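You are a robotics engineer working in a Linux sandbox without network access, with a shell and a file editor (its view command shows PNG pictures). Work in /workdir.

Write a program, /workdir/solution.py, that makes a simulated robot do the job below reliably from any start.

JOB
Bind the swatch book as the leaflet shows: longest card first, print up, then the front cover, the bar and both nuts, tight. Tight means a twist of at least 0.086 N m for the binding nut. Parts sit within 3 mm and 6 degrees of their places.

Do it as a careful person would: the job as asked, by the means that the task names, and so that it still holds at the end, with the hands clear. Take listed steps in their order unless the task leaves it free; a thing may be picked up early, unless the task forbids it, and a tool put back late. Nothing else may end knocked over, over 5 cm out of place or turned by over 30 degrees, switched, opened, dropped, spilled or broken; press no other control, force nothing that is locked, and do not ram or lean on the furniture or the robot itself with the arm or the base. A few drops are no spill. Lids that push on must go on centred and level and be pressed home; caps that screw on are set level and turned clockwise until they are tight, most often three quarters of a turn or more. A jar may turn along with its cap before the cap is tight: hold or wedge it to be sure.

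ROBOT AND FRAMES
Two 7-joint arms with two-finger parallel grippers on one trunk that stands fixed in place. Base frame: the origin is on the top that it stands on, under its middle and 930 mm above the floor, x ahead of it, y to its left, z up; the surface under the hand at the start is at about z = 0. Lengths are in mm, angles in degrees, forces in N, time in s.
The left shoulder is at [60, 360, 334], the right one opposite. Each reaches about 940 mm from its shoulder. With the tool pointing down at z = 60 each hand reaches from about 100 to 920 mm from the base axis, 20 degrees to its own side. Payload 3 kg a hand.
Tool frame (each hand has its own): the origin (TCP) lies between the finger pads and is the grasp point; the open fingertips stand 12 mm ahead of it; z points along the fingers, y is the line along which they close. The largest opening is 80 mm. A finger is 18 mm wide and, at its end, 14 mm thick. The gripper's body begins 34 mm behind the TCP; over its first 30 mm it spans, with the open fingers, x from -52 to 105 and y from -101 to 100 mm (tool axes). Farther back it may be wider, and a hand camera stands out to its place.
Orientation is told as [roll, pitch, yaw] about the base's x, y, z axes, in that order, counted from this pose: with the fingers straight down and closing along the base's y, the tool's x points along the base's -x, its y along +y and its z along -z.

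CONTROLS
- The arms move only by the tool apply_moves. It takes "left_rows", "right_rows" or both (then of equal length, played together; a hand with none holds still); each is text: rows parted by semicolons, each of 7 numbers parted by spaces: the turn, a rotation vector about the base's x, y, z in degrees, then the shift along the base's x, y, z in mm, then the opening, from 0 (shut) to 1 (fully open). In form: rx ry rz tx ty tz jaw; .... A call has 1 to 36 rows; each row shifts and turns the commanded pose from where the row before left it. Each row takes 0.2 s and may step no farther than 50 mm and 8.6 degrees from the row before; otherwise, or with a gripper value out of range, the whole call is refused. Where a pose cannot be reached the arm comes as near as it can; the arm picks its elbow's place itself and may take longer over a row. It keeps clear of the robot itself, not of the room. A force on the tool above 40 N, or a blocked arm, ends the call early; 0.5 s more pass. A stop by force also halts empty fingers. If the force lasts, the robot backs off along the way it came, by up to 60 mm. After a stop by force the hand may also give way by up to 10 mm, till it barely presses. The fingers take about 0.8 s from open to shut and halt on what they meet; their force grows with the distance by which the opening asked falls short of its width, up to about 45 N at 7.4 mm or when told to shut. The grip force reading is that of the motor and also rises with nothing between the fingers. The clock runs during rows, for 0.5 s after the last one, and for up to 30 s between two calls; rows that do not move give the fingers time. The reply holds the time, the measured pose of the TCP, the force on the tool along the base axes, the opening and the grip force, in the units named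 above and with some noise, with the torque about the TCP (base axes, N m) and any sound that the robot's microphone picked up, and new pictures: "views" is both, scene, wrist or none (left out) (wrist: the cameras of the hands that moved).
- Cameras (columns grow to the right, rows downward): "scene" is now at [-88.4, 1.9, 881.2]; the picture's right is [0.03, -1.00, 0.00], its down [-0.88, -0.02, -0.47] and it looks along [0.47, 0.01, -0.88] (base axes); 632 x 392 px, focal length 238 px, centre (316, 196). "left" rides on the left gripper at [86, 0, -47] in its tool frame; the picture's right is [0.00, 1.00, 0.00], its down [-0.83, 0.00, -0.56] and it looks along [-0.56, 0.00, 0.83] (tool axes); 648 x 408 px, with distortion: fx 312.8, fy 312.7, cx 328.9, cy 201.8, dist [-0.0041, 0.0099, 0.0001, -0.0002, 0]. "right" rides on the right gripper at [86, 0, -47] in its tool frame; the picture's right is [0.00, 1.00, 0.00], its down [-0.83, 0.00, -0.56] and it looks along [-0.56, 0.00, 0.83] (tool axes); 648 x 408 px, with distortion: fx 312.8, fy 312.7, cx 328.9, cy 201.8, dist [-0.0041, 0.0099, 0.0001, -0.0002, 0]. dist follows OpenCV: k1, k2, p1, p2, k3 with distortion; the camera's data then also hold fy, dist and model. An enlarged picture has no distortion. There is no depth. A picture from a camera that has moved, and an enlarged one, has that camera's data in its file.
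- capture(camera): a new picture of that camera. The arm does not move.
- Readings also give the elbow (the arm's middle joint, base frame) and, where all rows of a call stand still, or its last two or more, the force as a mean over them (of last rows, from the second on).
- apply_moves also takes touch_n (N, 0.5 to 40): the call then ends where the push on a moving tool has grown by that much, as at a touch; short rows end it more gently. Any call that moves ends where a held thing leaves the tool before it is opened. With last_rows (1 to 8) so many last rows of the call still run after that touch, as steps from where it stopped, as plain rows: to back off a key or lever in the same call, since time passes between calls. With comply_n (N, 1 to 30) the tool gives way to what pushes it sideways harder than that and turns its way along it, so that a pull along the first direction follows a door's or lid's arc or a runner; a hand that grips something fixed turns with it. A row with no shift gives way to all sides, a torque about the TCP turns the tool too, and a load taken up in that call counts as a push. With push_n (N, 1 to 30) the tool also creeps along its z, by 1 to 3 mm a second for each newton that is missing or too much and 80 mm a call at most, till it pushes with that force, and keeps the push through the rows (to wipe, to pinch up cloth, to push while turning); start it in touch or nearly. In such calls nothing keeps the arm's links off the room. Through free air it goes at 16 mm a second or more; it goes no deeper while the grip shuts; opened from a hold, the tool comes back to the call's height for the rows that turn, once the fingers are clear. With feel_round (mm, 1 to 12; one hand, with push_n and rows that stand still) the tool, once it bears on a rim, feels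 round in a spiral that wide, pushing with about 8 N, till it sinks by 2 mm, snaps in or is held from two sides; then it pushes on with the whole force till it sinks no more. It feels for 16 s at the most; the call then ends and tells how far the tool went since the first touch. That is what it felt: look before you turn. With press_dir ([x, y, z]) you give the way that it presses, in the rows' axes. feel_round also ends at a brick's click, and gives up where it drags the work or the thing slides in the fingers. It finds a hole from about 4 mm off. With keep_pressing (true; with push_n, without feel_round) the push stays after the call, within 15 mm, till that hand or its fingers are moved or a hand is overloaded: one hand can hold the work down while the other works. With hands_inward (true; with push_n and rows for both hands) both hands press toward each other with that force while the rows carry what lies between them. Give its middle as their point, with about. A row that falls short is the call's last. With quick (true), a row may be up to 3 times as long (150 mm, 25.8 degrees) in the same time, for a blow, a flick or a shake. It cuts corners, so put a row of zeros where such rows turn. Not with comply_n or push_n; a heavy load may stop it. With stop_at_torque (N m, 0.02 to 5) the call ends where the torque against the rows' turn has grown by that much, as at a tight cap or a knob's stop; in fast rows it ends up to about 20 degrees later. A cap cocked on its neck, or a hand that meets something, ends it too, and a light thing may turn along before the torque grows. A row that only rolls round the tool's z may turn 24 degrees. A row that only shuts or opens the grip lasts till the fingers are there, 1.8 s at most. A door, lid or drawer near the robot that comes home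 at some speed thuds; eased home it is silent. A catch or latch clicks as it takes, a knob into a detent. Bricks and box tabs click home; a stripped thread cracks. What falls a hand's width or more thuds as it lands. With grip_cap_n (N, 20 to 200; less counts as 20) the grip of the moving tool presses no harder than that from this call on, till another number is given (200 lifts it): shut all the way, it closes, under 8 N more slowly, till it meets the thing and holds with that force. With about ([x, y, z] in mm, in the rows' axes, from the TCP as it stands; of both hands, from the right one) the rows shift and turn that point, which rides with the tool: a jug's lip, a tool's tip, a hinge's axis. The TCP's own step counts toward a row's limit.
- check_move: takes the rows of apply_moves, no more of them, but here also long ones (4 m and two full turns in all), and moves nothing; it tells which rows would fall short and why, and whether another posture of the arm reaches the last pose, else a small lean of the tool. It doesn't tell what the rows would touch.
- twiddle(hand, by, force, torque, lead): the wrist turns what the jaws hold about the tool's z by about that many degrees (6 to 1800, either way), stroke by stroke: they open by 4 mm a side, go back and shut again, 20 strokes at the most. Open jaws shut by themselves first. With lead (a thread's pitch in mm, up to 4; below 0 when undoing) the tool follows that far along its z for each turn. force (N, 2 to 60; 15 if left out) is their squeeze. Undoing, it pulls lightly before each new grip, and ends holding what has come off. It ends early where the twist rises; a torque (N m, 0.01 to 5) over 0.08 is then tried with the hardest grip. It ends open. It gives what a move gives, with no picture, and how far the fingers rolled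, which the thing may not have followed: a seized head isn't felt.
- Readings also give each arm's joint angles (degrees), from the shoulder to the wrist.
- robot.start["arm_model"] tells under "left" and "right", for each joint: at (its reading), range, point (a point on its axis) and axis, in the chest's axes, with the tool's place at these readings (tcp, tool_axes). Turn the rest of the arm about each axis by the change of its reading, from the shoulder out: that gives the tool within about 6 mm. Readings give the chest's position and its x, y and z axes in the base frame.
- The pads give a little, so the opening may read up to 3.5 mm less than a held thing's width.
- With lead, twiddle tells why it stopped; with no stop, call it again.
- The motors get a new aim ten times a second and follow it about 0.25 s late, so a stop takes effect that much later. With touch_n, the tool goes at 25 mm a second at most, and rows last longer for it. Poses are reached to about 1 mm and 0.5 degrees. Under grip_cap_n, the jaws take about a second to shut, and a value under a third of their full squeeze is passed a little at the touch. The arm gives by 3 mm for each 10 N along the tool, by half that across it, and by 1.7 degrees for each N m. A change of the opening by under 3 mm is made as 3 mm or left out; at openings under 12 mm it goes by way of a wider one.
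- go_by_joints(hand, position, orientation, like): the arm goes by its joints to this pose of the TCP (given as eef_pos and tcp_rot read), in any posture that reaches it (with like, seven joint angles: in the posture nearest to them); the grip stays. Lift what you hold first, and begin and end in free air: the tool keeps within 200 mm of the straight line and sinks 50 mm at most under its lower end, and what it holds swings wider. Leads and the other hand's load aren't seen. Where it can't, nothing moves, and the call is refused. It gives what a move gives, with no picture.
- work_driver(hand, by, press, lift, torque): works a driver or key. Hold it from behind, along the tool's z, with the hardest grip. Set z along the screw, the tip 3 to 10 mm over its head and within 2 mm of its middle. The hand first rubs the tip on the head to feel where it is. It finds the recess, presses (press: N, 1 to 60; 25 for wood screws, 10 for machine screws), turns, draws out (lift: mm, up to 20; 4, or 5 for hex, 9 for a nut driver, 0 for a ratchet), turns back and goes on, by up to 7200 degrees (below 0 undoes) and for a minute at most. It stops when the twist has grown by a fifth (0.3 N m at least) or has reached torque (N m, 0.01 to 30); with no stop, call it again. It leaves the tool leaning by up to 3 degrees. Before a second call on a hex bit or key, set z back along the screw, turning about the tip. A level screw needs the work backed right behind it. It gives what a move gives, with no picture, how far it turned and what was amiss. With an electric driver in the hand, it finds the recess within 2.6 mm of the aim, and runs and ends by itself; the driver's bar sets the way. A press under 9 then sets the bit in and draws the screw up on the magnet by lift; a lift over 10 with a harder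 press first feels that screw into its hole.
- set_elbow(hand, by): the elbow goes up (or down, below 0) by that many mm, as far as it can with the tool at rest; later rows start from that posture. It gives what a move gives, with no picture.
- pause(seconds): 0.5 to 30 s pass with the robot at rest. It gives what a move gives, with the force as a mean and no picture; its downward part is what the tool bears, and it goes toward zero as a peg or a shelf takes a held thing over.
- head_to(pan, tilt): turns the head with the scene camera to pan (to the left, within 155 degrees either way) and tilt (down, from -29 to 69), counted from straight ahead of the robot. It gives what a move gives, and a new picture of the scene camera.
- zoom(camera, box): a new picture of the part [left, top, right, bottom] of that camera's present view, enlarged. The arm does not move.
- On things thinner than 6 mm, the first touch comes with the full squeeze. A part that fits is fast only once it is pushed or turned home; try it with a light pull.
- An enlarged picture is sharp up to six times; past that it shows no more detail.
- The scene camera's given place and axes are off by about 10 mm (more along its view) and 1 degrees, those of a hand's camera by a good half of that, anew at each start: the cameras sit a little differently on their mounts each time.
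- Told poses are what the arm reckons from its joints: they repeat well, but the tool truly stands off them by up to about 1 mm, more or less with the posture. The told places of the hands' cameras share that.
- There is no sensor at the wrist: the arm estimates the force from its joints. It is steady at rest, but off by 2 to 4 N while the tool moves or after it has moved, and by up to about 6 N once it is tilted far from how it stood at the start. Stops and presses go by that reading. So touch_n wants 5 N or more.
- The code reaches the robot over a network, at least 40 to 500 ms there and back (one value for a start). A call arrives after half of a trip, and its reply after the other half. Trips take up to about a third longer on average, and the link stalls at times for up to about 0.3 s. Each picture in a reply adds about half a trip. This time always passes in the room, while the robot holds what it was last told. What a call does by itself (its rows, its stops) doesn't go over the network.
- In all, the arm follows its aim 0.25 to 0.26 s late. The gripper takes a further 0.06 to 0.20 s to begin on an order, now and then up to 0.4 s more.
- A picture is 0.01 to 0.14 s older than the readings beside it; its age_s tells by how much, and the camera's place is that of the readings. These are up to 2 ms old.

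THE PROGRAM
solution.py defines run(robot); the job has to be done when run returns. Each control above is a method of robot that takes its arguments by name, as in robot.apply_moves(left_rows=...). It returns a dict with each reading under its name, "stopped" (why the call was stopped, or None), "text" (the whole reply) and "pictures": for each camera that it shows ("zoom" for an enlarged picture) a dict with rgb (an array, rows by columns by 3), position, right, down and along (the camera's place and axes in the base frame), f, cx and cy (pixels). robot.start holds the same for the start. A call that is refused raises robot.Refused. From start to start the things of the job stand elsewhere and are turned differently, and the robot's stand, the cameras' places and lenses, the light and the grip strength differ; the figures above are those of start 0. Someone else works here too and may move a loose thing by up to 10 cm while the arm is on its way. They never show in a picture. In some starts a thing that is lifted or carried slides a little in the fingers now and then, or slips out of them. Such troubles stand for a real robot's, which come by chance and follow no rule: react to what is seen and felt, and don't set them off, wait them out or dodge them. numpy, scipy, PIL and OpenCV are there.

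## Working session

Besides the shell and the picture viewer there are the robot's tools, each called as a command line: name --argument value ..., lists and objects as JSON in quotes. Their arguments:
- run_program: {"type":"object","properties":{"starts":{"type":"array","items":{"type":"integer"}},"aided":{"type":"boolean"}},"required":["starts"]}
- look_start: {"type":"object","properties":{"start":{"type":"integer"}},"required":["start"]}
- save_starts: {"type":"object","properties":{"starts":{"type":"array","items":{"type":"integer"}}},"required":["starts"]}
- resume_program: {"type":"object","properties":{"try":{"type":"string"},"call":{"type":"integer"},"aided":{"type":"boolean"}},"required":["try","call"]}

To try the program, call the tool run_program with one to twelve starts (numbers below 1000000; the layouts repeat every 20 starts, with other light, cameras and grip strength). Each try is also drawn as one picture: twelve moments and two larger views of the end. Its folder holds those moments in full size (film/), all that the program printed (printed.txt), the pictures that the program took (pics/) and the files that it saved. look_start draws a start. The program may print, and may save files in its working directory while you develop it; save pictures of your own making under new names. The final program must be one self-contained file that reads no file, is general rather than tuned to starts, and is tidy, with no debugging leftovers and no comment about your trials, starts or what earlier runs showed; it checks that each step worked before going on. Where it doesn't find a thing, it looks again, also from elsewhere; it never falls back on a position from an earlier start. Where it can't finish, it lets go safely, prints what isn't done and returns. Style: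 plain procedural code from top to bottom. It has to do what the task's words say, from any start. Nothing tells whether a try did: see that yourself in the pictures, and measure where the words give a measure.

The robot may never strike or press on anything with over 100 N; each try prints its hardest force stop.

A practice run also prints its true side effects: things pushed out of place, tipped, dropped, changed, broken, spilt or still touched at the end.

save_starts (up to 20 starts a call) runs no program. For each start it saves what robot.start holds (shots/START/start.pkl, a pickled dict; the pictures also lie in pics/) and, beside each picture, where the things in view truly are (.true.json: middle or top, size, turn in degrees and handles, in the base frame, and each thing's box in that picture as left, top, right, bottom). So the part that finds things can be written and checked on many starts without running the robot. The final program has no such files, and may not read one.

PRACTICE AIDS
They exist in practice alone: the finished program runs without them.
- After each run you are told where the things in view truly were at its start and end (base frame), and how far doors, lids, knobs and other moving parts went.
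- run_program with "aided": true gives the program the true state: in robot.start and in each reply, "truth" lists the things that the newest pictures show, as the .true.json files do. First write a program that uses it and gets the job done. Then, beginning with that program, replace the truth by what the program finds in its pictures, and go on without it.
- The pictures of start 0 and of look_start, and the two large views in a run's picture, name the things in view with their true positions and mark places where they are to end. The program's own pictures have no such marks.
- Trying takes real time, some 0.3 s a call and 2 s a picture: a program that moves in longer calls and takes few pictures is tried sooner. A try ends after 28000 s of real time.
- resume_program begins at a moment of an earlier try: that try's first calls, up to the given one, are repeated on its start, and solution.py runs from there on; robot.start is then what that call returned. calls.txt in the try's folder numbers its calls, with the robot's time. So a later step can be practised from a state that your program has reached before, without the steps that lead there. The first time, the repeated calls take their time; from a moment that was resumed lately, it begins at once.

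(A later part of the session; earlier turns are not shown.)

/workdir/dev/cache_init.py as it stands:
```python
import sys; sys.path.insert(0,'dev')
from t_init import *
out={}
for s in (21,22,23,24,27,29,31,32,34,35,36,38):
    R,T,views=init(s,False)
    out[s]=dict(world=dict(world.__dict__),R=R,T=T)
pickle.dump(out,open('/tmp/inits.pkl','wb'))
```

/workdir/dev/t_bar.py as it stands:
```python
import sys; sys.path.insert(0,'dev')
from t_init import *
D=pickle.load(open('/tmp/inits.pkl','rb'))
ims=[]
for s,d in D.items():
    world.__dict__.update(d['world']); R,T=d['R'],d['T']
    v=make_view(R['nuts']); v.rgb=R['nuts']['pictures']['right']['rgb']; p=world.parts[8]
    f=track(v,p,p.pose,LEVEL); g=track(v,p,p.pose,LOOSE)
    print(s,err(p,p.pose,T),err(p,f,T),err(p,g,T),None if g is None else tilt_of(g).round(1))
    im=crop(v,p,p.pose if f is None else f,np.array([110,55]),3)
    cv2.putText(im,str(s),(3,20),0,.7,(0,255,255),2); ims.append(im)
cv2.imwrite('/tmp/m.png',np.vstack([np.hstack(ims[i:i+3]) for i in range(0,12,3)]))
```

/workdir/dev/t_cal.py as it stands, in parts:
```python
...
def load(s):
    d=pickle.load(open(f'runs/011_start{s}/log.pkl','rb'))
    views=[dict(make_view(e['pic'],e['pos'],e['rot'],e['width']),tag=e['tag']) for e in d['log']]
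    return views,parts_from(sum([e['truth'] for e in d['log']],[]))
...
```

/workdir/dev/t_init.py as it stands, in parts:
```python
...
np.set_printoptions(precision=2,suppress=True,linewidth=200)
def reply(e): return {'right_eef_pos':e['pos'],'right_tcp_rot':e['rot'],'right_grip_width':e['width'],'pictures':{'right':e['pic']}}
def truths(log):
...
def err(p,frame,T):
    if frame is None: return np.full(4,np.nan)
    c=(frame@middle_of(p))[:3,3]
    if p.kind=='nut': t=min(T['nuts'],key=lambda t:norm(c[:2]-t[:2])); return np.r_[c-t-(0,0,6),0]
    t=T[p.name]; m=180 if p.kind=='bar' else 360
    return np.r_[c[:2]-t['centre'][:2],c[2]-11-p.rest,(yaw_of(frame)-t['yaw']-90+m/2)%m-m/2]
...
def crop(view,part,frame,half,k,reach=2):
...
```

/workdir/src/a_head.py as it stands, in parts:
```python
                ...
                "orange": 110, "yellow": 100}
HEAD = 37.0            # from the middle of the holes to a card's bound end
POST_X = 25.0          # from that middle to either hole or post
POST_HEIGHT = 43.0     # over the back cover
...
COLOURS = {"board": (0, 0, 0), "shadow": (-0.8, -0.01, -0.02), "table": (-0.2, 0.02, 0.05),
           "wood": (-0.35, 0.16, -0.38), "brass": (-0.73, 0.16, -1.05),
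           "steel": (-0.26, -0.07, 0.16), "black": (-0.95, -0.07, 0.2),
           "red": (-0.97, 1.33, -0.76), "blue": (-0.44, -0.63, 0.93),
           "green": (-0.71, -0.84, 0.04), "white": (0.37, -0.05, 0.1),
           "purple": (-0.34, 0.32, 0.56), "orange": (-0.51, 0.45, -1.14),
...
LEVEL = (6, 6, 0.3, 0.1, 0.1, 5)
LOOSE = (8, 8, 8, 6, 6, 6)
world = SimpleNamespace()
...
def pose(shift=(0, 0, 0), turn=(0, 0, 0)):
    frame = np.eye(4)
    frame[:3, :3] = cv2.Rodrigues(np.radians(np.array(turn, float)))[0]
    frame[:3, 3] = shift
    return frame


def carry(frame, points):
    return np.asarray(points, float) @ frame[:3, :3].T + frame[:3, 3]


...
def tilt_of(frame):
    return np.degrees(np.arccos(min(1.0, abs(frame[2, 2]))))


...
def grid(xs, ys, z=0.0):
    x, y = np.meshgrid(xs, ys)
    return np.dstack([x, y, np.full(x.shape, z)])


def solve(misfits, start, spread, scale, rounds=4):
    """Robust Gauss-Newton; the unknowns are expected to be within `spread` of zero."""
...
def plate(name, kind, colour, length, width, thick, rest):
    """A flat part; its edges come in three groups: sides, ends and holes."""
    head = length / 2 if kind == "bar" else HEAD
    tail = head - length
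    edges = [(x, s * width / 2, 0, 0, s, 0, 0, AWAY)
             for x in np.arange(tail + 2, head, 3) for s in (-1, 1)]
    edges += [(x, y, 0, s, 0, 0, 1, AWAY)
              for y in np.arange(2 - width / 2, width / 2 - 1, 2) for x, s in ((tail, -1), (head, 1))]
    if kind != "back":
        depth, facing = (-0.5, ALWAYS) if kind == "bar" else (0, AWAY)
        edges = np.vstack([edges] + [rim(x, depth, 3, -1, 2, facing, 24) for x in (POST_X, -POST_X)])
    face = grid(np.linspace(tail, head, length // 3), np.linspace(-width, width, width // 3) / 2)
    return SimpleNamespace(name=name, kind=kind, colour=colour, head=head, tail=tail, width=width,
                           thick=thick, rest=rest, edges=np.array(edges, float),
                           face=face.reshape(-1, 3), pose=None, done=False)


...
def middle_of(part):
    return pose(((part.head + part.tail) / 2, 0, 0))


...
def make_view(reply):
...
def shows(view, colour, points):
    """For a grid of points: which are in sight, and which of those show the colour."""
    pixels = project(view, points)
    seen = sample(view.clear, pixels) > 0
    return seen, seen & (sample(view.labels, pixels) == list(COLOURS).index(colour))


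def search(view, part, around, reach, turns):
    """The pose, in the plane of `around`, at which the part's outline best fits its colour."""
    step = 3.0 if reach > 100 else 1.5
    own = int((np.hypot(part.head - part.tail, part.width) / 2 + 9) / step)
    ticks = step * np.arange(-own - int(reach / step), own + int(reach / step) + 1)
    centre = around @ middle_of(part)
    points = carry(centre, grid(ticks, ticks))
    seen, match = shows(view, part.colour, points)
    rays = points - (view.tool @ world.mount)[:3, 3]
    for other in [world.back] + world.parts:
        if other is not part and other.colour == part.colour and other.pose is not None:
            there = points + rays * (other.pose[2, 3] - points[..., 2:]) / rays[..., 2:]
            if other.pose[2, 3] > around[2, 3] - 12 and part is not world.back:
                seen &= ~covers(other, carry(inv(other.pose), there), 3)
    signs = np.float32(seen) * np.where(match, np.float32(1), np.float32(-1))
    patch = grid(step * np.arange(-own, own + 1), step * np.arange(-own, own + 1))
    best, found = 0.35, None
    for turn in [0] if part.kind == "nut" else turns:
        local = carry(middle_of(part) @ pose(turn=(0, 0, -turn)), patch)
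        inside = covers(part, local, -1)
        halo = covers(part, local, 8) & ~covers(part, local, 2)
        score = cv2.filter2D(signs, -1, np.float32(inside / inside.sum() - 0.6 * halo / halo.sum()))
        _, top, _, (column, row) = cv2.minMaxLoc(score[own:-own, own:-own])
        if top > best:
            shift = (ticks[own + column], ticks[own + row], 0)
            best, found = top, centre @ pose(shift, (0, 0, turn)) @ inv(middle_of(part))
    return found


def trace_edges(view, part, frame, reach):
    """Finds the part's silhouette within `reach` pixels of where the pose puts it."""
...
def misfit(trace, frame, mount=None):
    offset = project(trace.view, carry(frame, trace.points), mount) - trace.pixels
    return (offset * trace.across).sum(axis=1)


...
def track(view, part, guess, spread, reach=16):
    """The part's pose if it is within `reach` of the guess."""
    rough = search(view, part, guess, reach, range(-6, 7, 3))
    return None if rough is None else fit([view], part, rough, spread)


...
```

View /tmp/m.png

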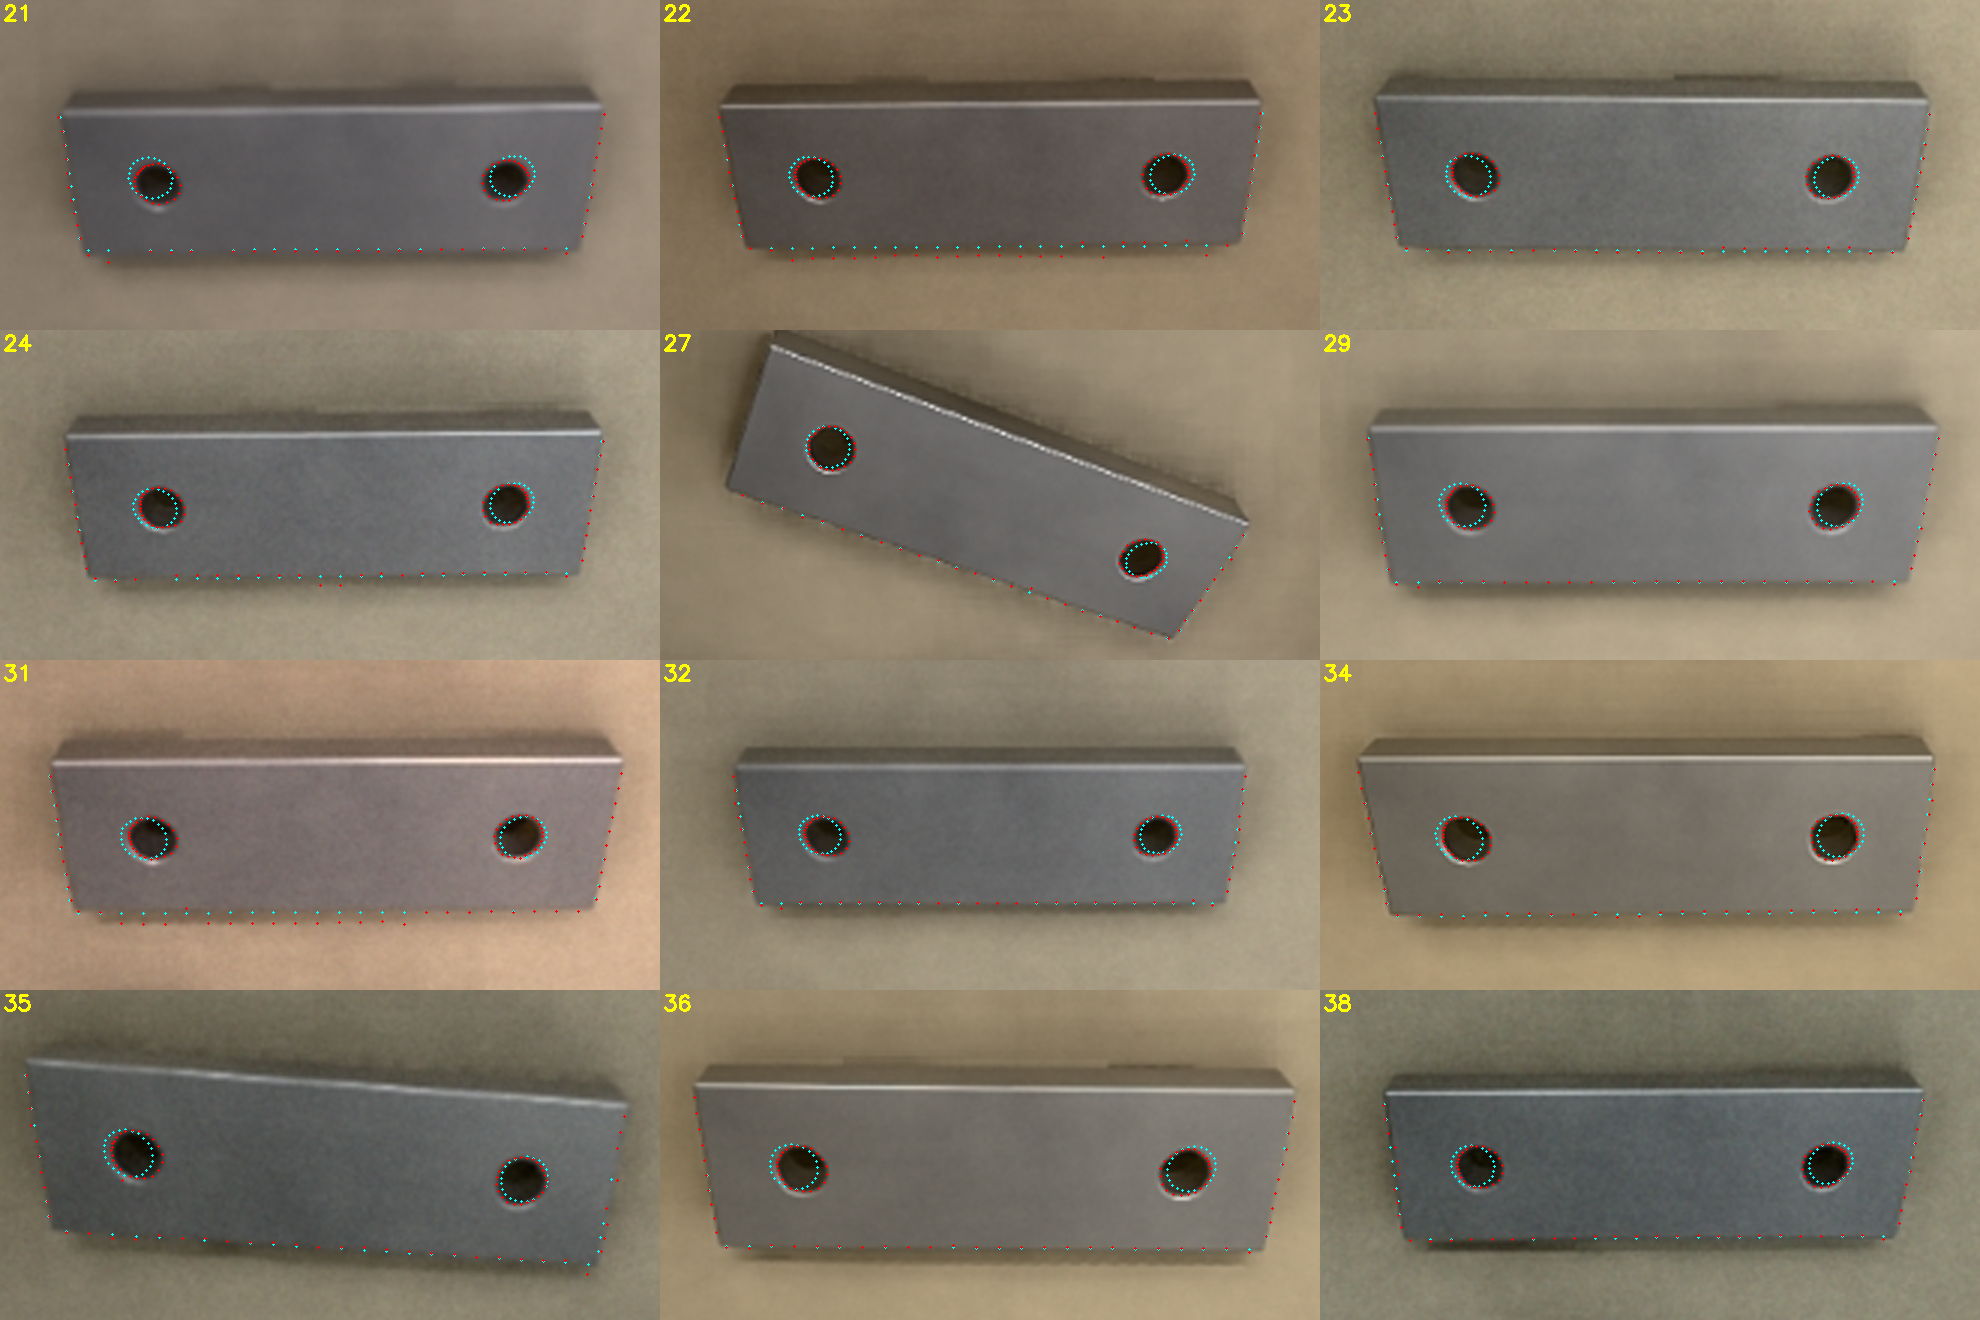

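```bash
cd /workdir && export OMP_NUM_THREADS=1 && cat > /tmp/t.py <<'EOF'
import sys; sys.path.insert(0,'dev')
from t_init import *
D=pickle.load(open('/tmp/inits.pkl','rb'))
out=[]
for s,d in D.items():
    world.__dict__.update(d['world']); R,T=d['R'],d['T']
    if s==21: print(T['bar'])
    p=world.parts[8]; f=p.pose
    ts=[trace_edges(make_view(R[k]),p,f,3) for k in ('nuts','y0','y90','y180lean')]
    P0=[t.points.copy() for t in ts]
    def mis(x):
        r=[]
        for t,Q in zip(ts,P0):
            P=Q.copy(); h=t.groups==2
            c=np.c_[np.sign(P[h,0])*25,0*P[h,0],P[h,2]]
            P[h]=c*(1+x[6]/25,1,1)+(P[h]-c)*(1+x[4]/3)+(0,0,x[5])
            P[t.groups==0,1]*=1+x[7]/11; P[t.groups==1,0]*=1+x[8]/36
            t.points=P
            r.append(misfit(t,f@pose(x[:3],(0,0,x[3]))))
        return np.concatenate(r)
    x=solve(mis,np.zeros(9),(5,)*9,0.4,8); out.append(x); print(s,x,[len(q) for q in P0],np.median(abs(mis(x))).round(2))
print('x y z yaw r hz sep/2 w/2 l/2\n',np.median(out,0))
EOF
python3 /tmp/t.py
```

```text
{'name': 'binding bar', 'centre': [450.0, -45.0, 15.0], 'size': [22.0, 72.0, 8.0], 'yaw': 0.0, 'tilt': 0, 'foot_top_z': [11.0, 19.0]}
21 [-0.01 -0.12 -0.36  0.25 -0.    1.   -1.05  0.47  0.11] [90, 61, 82, 64] 0.3
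22 [ 0.05 -0.21  0.4   0.2   0.04  0.12 -1.06  0.14 -0.32] [92, 77, 82, 62] 0.25
23 [ 0.13 -0.13 -0.54  0.17  0.09  0.88 -1.04  0.43  0.13] [92, 80, 82, 36] 0.26
24 [ 0.07 -0.25  0.74  0.25  0.03 -0.12 -1.05 -0.52 -0.72] [92, 70, 82, 64] 0.26
27 [ 0.02 -0.08 -0.39  0.24  0.09  0.66 -0.96  0.4   0.11] [82, 82, 82, 20] 0.22
29 [-0.08  0.2  -0.19  0.26 -0.    0.56 -0.99 -0.23  0.08] [92, 72, 82, 7] 0.24
31 [-0.2  -0.27 -0.17  0.08  0.03  0.59 -1.02  0.43 -0.11] [92, 86, 82, 54] 0.22
32 [ 0.23 -0.07 -0.07  0.16  0.05  0.35 -0.96 -0.43 -0.19] [92, 75, 82, 49] 0.27
34 [ 0.01 -0.35  0.14  0.2   0.02  0.66 -1.17  0.05 -0.17] [92, 91, 82, 22] 0.3
35 [-0.13 -0.16  0.21  0.32  0.04 -0.27 -0.88 -0.6  -0.35] [90, 80, 79, 23] 0.36
36 [-0.04 -0.05 -0.11  0.22 -0.06  0.55 -1.09 -0.38 -0.23] [92, 65, 82, 25] 0.23
38 [ 0.1  -0.12  0.39  0.27  0.01  0.07 -1.07 -0.51 -0.45] [92, 80, 82, 8] 0.22
x y z yaw r hz sep/2 w/2 l/2
 [ 0.01 -0.12 -0.09  0.23  0.03  0.55 -1.04 -0.09 -0.18]
```

```bash
cd /workdir && export OMP_NUM_THREADS=1 && cat > /tmp/t.py <<'EOF'
import sys; sys.path.insert(0,'dev')
from t_init import *
D=pickle.load(open('/tmp/inits.pkl','rb'))
for tag,k in (('white',3),('red',0),('cover',7)):
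  out=[]
  for s,d in D.items():
    world.__dict__.update(d['world']); R,T=d['R'],d['T']
    p=world.parts[k]; v=make_view(R[tag]); f=track(v,p,p.pose,LEVEL)
    ts=[trace_edges(make_view(R[k_]),p,f,4) for k_ in (tag,)]
    P0=[t.points.copy() for t in ts]
    def mis(x):
        r=[]
        for t,Q in zip(ts,P0):
            P=Q.copy(); h=t.groups==2
            c=np.c_[np.sign(P[h,0])*25,0*P[h,0],P[h,2]]
            P[h]=c+(P[h]-c)*(1+x[4]/3)
            P[h,0]+=np.where(P[h,0]>0,x[5],x[6])
            t.points=P
            r.append(misfit(t,f@pose(x[:3],(0,0,x[3]))))
        return np.concatenate(r)
    x=solve(mis,np.zeros(7),(5,)*7,0.4,8); out.append(x)
    if s<24: print(s,x,[np.bincount(t.groups.astype(int)) for t in ts],np.median(abs(mis(x))).round(2))
  print(p.name,'x y z yaw r outer inner\n',np.median(out,0),np.std(out,0))
EOF
python3 /tmp/t.py
```

```text
21 [ 0.17  0.01 -0.11  0.   -0.09 -2.03 -0.25] [array([76, 23, 22])] 0.08
22 [ 0.32  0.   -0.22  0.   -0.08 -2.17 -0.38] [array([76, 23, 22])] 0.11
23 [ 0.24 -0.   -0.16 -0.   -0.08 -2.04 -0.32] [array([72, 23, 22])] 0.08
white card x y z yaw r outer inner
 [ 0.25  0.   -0.18  0.   -0.08 -2.05 -0.33] [0.09 0.01 0.07 0.   0.03 0.1  0.1 ]
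21 [ 0.03 -0.    0.   -0.   -0.16 -2.19 -0.24] [array([76, 23, 22])] 0.08
22 [ 0.37  0.02 -0.24 -0.   -0.12 -2.36 -0.47] [array([76, 23, 22])] 0.19
23 [ 0.17  0.01 -0.08  0.02 -0.13 -2.21 -0.37] [array([72, 23, 22])] 0.1
red card x y z yaw r outer inner
 [ 0.24  0.01 -0.14 -0.   -0.12 -2.24 -0.39] [0.16 0.02 0.14 0.01 0.06 0.12 0.15]
21 [ 0.3   0.   -0.14 -0.01  0.34 -2.02 -0.01] [array([60, 23, 22])] 0.13
22 [ 0.08 -0.01 -0.07  0.   -0.04 -2.38  0.  ] [array([60, 23, 22])] 0.08
23 [ 0.36 -0.   -0.22  0.01  0.37 -1.06  0.02] [array([60, 23, 22])] 0.11
front cover x y z yaw r outer inner
 [ 0.34 -0.   -0.18 -0.01  0.34 -1.44 -0.01] [0.13 0.01 0.09 0.01 0.18 0.42 0.25]
```

```bash
cd /workdir && export OMP_NUM_THREADS=1 && sed -i 's/^HEAD = 37.0 /HEAD = 38.0 /; s/^POST_X = 25.0 /POST_X = 24.0 /; s/depth, facing = (-0.5, ALWAYS) if kind == "bar" else (0, AWAY)/facing = ALWAYS if kind == "bar" else AWAY/; s/rim(x, depth, 3, -1, 2, facing, 24)/rim(x, 0, 3, -1, 2, facing, 24)/' src/a_head.py && python3 dev/cache_init.py && python3 dev/t_bar.py && cat > /tmp/t2.py <<'EOF'
import sys; sys.path.insert(0,'dev')
from t_init import *
D=pickle.load(open('/tmp/inits.pkl','rb'))
for tag,k in (('white',3),('red',0),('cover',7),('nuts',8),('nuts',9),('nuts',10),('y0',-1)):
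  A_=[];B=[]
  for s,d in D.items():
    world.__dict__.update(d['world']); R,T=d['R'],d['T']
    p=world.parts[k] if k>=0 else world.back; v=make_view(R[tag]); f=track(v,p,p.pose,LEVEL); g=track(v,p,p.pose,LOOSE)
    A_.append(err(p,f,T)); B.append(np.r_[err(p,g,T),np.nan if g is None else tilt_of(g)])
  A_=np.array(A_);B=np.array(B)
  print(p.name.ljust(12),'fails',np.isnan(A_[:,0]).sum(),'mean',np.nanmean(A_,0),'max',np.nanmax(abs(A_),0),'| loose fails',np.isnan(B[:,0]).sum(),'max',np.nanmax(abs(B),0))
EOF
python3 /tmp/t2.py
```

```text
21 [-0.77 -0.08  0.    0.02] [-0.03 -0.07  0.07  0.25] [-0.05 -0.01  0.15  0.03] 1.1
22 [-0.29  0.13  0.   -0.14] [ 0.06  0.17 -0.25 -0.01] [ 0.08  0.19 -0.1  -0.05] 15.4
23 [-0.07  0.12  0.   -0.05] [0.15 0.27 0.1  0.22] [ 0.08  0.43  0.16 -0.33] 3.7
24 [-0.31 -0.03  0.    0.13] [-0.17 -0.57 -0.16  0.24] [-0.17 -0.48 -0.15 -0.03] 1.0
27 [-0.46  0.1   0.   -0.18] [-0.04  0.13  0.1   0.03] [-0.87  0.2   1.66 -0.91] 2.2
29 [-0.8   0.64  0.   -0.03] [-0.55  0.76  0.09  0.03] [-0.56  0.83  0.27 -0.17] 1.9
31 [-0.2   0.2   0.    0.05] [-0.14  0.32 -0.13  0.04] [-0.21  0.5  -0.05 -0.46] 4.0
32 [ 0.22 -0.54  0.   -0.1 ] [-0.05 -0.36 -0.   -0.16] [-0.02 -0.29  0.05 -0.38] 1.3
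34 [-0.77 -0.04  0.    0.07] [-0.57 -0.32 -0.28  0.34] [-0.46 -0.17 -0.47 -0.09] 1.9
35 [-0.14 -0.61  0.    0.3 ] [-0.12 -0.37 -0.06  0.5 ] [-0.05 -0.22 -0.12  0.1 ] 1.7
36 [-0.58 -1.14  0.   -0.28] [-0.36 -0.95 -0.53 -0.01] [-0.28 -0.83 -0.61 -0.31] 2.0
38 [-0.22  0.86  0.    0.02] [-0.16  0.7  -0.19  0.17] [-0.2   0.84 -0.04 -0.25] 1.5
white card   fails 0 mean [ 0.2  -0.07 -0.52  0.01] max [0.61 1.1  0.77 0.17] | loose fails 0 max [0.67 1.09 1.04 0.17 0.44]
red card     fails 0 mean [ 0.05  0.03 -0.3  -0.03] max [0.5  0.94 0.76 0.27] | loose fails 0 max [0.49 0.95 1.14 0.29 0.58]
front cover  fails 0 mean [-0.22 -0.11 -0.03  0.03] max [1.08 1.12 0.4  0.2 ] | loose fails 0 max [1.12 1.1  0.54 0.22 0.68]
bar          fails 0 mean [-0.17 -0.03 -0.1   0.14] max [0.57 0.95 0.53 0.5 ] | loose fails 0 max [ 0.87  0.84  1.66  0.91 15.37]
outer nut    fails 1 mean [-0.29  0.08 -0.02  0.  ] max [0.81 0.66 0.17 0.  ] | loose fails 0 max [11.25  0.91 16.58  0.   18.14]
inner nut    fails 0 mean [-0.32 -0.   -0.01  0.  ] max [1.02 0.97 0.24 0.  ] | loose fails 0 max [3.4  0.94 4.   0.   2.23]
back cover   fails 0 mean [-0.13 -0.16  0.08  0.03] max [0.55 0.98 0.42 0.27] | loose fails 0 max [3.33 0.95 0.62 0.31 2.94]
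```

```bash
cd /workdir && export OMP_NUM_THREADS=1 && cat > /tmp/t3.py <<'EOF'
import sys; sys.path.insert(0,'dev')
from t_init import *
D=pickle.load(open('/tmp/inits.pkl','rb'))
ims=[]
for s,d in D.items():
    world.__dict__.update(d['world']); R,T=d['R'],d['T']
    v=make_view(R['nuts']); v.rgb=R['nuts']['pictures']['right']['rgb']
    for k in (9,10):
        p=world.parts[k]; r=search(v,p,p.pose,16,[0]); f=track(v,p,p.pose,LEVEL)
        if f is None:
            print(s,k,err(p,p.pose,T),err(p,r,T))
            ims.append(crop(v,p,r,np.array([60,50]),5,8))
            x=np.zeros(6)
            lab=np.uint8(v.labels==list(COLOURS).index('brass'))*255
            v2=SimpleNamespace(**v.__dict__); v2.rgb=np.dstack([lab]*3); ims.append(crop(v2,p,r,np.array([60,50]),5,8))
cv2.imwrite('/tmp/m.png',np.hstack(ims))
EOF
python3 /tmp/t3.py
```

```text
36 9 [ 3.5 -1.   0.   0. ] [-7. -4.  0.  0.]
```

View /tmp/m.png

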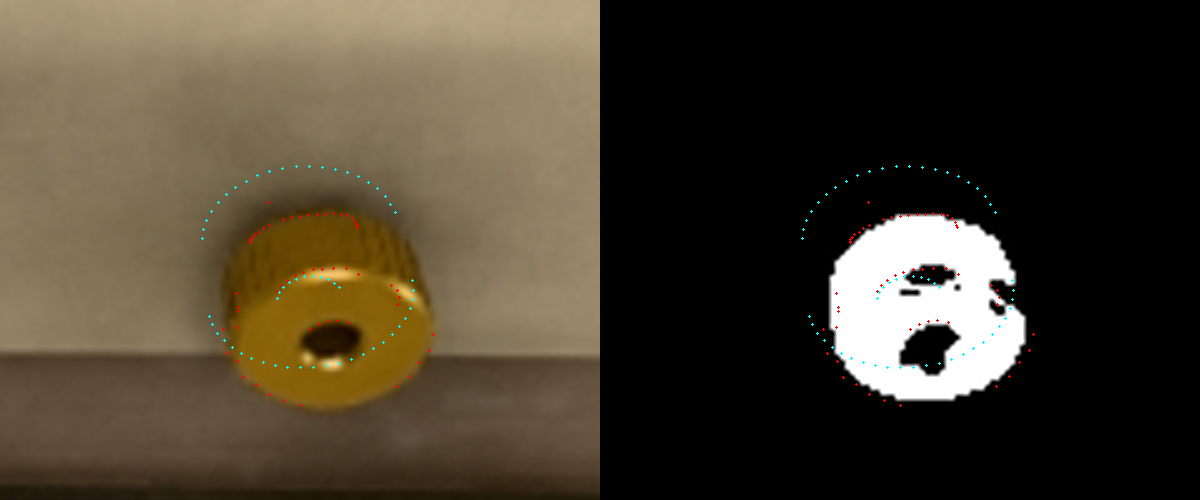

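```bash
cd /workdir && export OMP_NUM_THREADS=1 && python3 - <<'EOF'
s=open('src/a_head.py').read()
s=s.replace('''    centre = around @ middle_of(part)
    points = carry(centre, grid(ticks, ticks))
    seen, match = shows(view, part.colour, points)
''','''    centre = around @ middle_of(part)
    points = carry(centre, grid(ticks, ticks, -part.thick / 3))
    seen, match = shows(view, part.colour, points)
    if part.kind == "nut":
        match = cv2.morphologyEx(np.uint8(match), cv2.MORPH_CLOSE, np.ones((int(9 / step),) * 2))
''')
open('src/a_head.py','w').write(s)
EOF
python3 dev/cache_init.py; python3 /tmp/t2.py; cat > /tmp/t4.py <<'EOF'
import sys; sys.path.insert(0,'dev')
from t_init import *
D=pickle.load(open('/tmp/inits.pkl','rb'))
for s,d in D.items():
    world.__dict__.update(d['world']); R,T=d['R'],d['T']
    v=make_view(R['nuts'])
    print(s,[err(p,search(v,p,p.pose,16,[0]),T)[:2].round(1).tolist() for p in world.parts[9:]])
EOF
python3 /tmp/t4.py
```

```text
white card   fails 0 mean [ 0.2  -0.07 -0.53  0.01] max [0.63 1.08 0.78 0.17] | loose fails 0 max [0.7  1.08 1.07 0.17 0.44]
red card     fails 0 mean [ 0.05  0.03 -0.29 -0.03] max [0.5  0.94 0.67 0.25] | loose fails 0 max [0.51 0.96 1.13 0.29 0.58]
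front cover  fails 0 mean [-0.22 -0.11 -0.03  0.03] max [1.08 1.12 0.43 0.2 ] | loose fails 0 max [1.12 1.1  0.59 0.22 0.63]
bar          fails 0 mean [-0.17 -0.02 -0.1   0.14] max [0.57 0.94 0.56 0.5 ] | loose fails 0 max [ 0.87  0.84  1.65  0.91 15.2 ]
outer nut    fails 0 mean [-0.32 -0.   -0.01  0.  ] max [0.8  0.94 0.28 0.  ] | loose fails 0 max [3.21 0.91 3.8  0.   2.47]
inner nut    fails 0 mean [-0.31 -0.02 -0.05  0.  ] max [1.   1.12 0.17 0.  ] | loose fails 0 max [1.52 1.   2.   0.   2.07]
back cover   fails 0 mean [-0.13 -0.16  0.08  0.03] max [0.56 0.97 0.41 0.26] | loose fails 0 max [3.33 0.93 0.63 0.32 2.91]
21 [[1.5, 0.5], [1.5, 1.0]]
22 [[1.0, 1.5], [1.5, 2.0]]
23 [[1.5, 2.0], [1.5, 1.5]]
24 [[1.5, 1.5], [0.0, 1.5]]
27 [[1.5, 2.0], [1.5, 1.5]]
29 [[1.0, 3.0], [2.0, 2.5]]
31 [[2.0, 2.0], [1.0, 2.0]]
32 [[1.5, 1.5], [1.5, 1.0]]
34 [[0.0, 1.5], [0.0, 1.0]]
35 [[1.5, 1.5], [1.5, 0.0]]
36 [[1.5, 1.0], [0.5, 0.5]]
38 [[1.0, 2.0], [1.5, 2.0]]
```

```bash
cd /workdir && sed -i 's/np.ones((int(9 \/ step),) \* 2))/np.ones((int(7.5 \/ step) | 1,) * 2))/' src/a_head.py && for r in 007 008 010; do echo "== $r"; sed -n '/^def run/,$p' runs/${r}_start0/solution.py | cut -c1-220; done; grep -n -A3 'twiddle\|tight' runs/010_start0/printed.txt | cut -c1-230 | grep -v truth | head -30
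```

```text
== 007
def run(robot):
    init(robot); H='right'
    goto(robot,'left',[400,400,330])
    goto(robot,H,[478,-107,200])
    cards=[('red',435,-107,160),('blue',310,195,150),('green',305,-185,140),('white',450,117,130),('purple',295,117,120),('orange',460,-185,110),('yellow',465,195,100),('front',280,-107,90)]
    for k,(n,x,y,L) in enumerate(cards):
        far=x+L/2-12
        off=-15; r=(0,0,0); dz=5.5
        if n=='yellow': off=-76; r=(0,20,180); dz=5
        gx=far+off
        if n=='yellow':
            goto(robot,H,[350,50,150],(0,0,90)); goto(robot,H,[gx-40,y,130],r,views='wrist')
            goto(robot,H,[gx-15,y,70],r,jaw=0.75,views='wrist',step=10,touch_n=8)
        else:
            goto(robot,H,[gx,y,90],r,jaw=0.75,views='wrist')
        goto(robot,H,[gx,y,20.5+dz],step=8,touch_n=10)
        grip(robot,H,0,grip_cap_n=20)
        goto(robot,H,[gx-(10 if n=='yellow' else 0),y,76],step=10)
        goto(robot,H,[398+off,5,76],step=25)
        goto(robot,H,[398+off,5,68],step=2,views='wrist'); truth(n)
        goto(robot,H,[398+off,5,max(28,16.5+3*k+dz+1.5)],step=2,touch_n=12); 
        grip(robot,H,0.72)
        goto(robot,H,[398+off,5,90],step=15,views='wrist'); truth(n)
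        if n=='yellow':
            goto(robot,H,[350,0,130],(0,0,90)); goto(robot,H,[350,0,130],(0,0,0))
    goto(robot,H,[450,5,90],(0,0,0),jaw=1,views='wrist')
    goto(robot,H,[450,5,24.5],step=8,touch_n=10)
    grip(robot,H,0,views='wrist')
    goto(robot,H,[450,5,85],step=10)
    goto(robot,H,[373,5,85],(0,0,90),step=25)
    goto(robot,H,[373,5,74],step=2,views='wrist'); truth('bar')
    goto(robot,H,[373,5,54],step=2,touch_n=12,views='wrist'); truth('bar')
    grip(robot,H,1)
    goto(robot,H,[373,5,100],step=15,views='wrist'); truth('bar')
    goto(robot,H,[505,33,90],(0,-0,-20),jaw=0.36,views='wrist')
    goto(robot,H,[505,33,25],step=8,touch_n=10)
    grip(robot,H,0,views='wrist')
    goto(robot,H,[505,33,85],step=10)
    goto(robot,H,[398,5,85],(0,0,0),step=25)
    goto(robot,H,[398,5,75],step=2,views='wrist'); truth('nut')
== 008
def run(robot):
    init(robot); H='right'; S.jaw[H]=0
    show('start'); 
    rel(robot,H,[[0]*6]*4,push_n=5,feel_round=2,views='wrist'); extra(); truth('bar','back')
    goto(robot,H,[373,5,54],step=1,touch_n=12,views='wrist'); truth('bar')
    grip(robot,H,1)
    goto(robot,H,[373,5,100],step=15,views='wrist'); truth('bar')
    goto(robot,H,[505,33,90],(0,-0,-20),jaw=0.36)
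    goto(robot,H,[505,33,25],step=8,touch_n=10)
    grip(robot,H,0)
    goto(robot,H,[505,33,85],step=10)
    goto(robot,H,[398.5,5.5,85],(0,0,0),step=25)
    goto(robot,H,[398.5,5.5,75],step=2,views='wrist'); truth('nut')
    goto(robot,H,[398.5,5.5,66],step=0.5,touch_n=5,views='wrist'); truth('nut')
    for i in range(5):
        S.last=robot.twiddle(hand=H,by=1800 if i else 360,force=15,lead=0.8,torque=0.12); show('twiddle'); extra()
        S.last=robot.pause(seconds=0.5); 
        r=robot.capture(camera='right'); S.last['truth']=r.get('truth',[]); truth('nut','bar')
== 010
def run(robot):
    init(robot); H='right'; S.jaw[H]=31/80
    S.last=robot.twiddle(hand=H,by=1000,force=15,lead=0.8,torque=0.17); show('twiddle'); extra(); sync(H); nut(robot)
    S.last=robot.twiddle(hand=H,by=90,force=15,torque=0.25); show('twiddle'); extra(); sync(H); nut(robot)
    S.last=robot.twiddle(hand=H,by=180,force=60,torque=1.0); show('twiddle'); extra(); sync(H); nut(robot)
    S.last=robot.twiddle(hand=H,by=180,force=60,torque=1.0); show('twiddle'); extra(); sync(H); nut(robot)
    S.last=robot.twiddle(hand=H,by=90,force=15,torque=0.086); show('twiddle'); extra(); sync(H); nut(robot)
1: 394.8 twiddle -> [396.0, 5.5, 59.9] [0.5, 0.5, 31.8] F [0.0, 2.1, 1.4] T [-0.13, -0.19, 0.34] w 30.9 0.1 the twist at the wrist rose to the torque asked for []
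3-      nut [396.0, 5.0, 53.0] -103.0 0
4: 405.1 twiddle -> [395.9, 5.4, 59.9] [-0.3, 0.7, -58.0] F [-0.6, 0.7, 1.5] T [0.0, 0.02, 0.3] w 31.1 0.1 None []
6-      nut [396.0, 5.0, 53.0] -103.0 0
7: 422.7 twiddle -> [395.9, 5.2, 59.7] [-0.3, 0.8, -57.8] F [-0.3, -0.3, 1.2] T [0.16, -0.05, 0.1] w 29.6 0.0 None []
9-      nut [396.0, 5.0, 53.0] -138.0 0
10: 441.2 twiddle -> [395.1, 5.5, 59.9] [-0.5, 0.9, -57.3] F [-0.9, 0.6, 0.5] T [-0.03, -0.08, 0.36] w 29.6 0.1 None []
12-      nut [396.0, 5.0, 53.0] -138.0 0
13: 453.9 twiddle -> [395.5, 5.1, 59.7] [-0.3, 1.0, -64.2] F [0.3, -0.5, 1.6] T [-0.02, 0.02, 0.23] w 31.1 0.1 the twist at the wrist rose to the torque asked for []
15-      nut [396.0, 5.0, 53.0] -138.0 0
```

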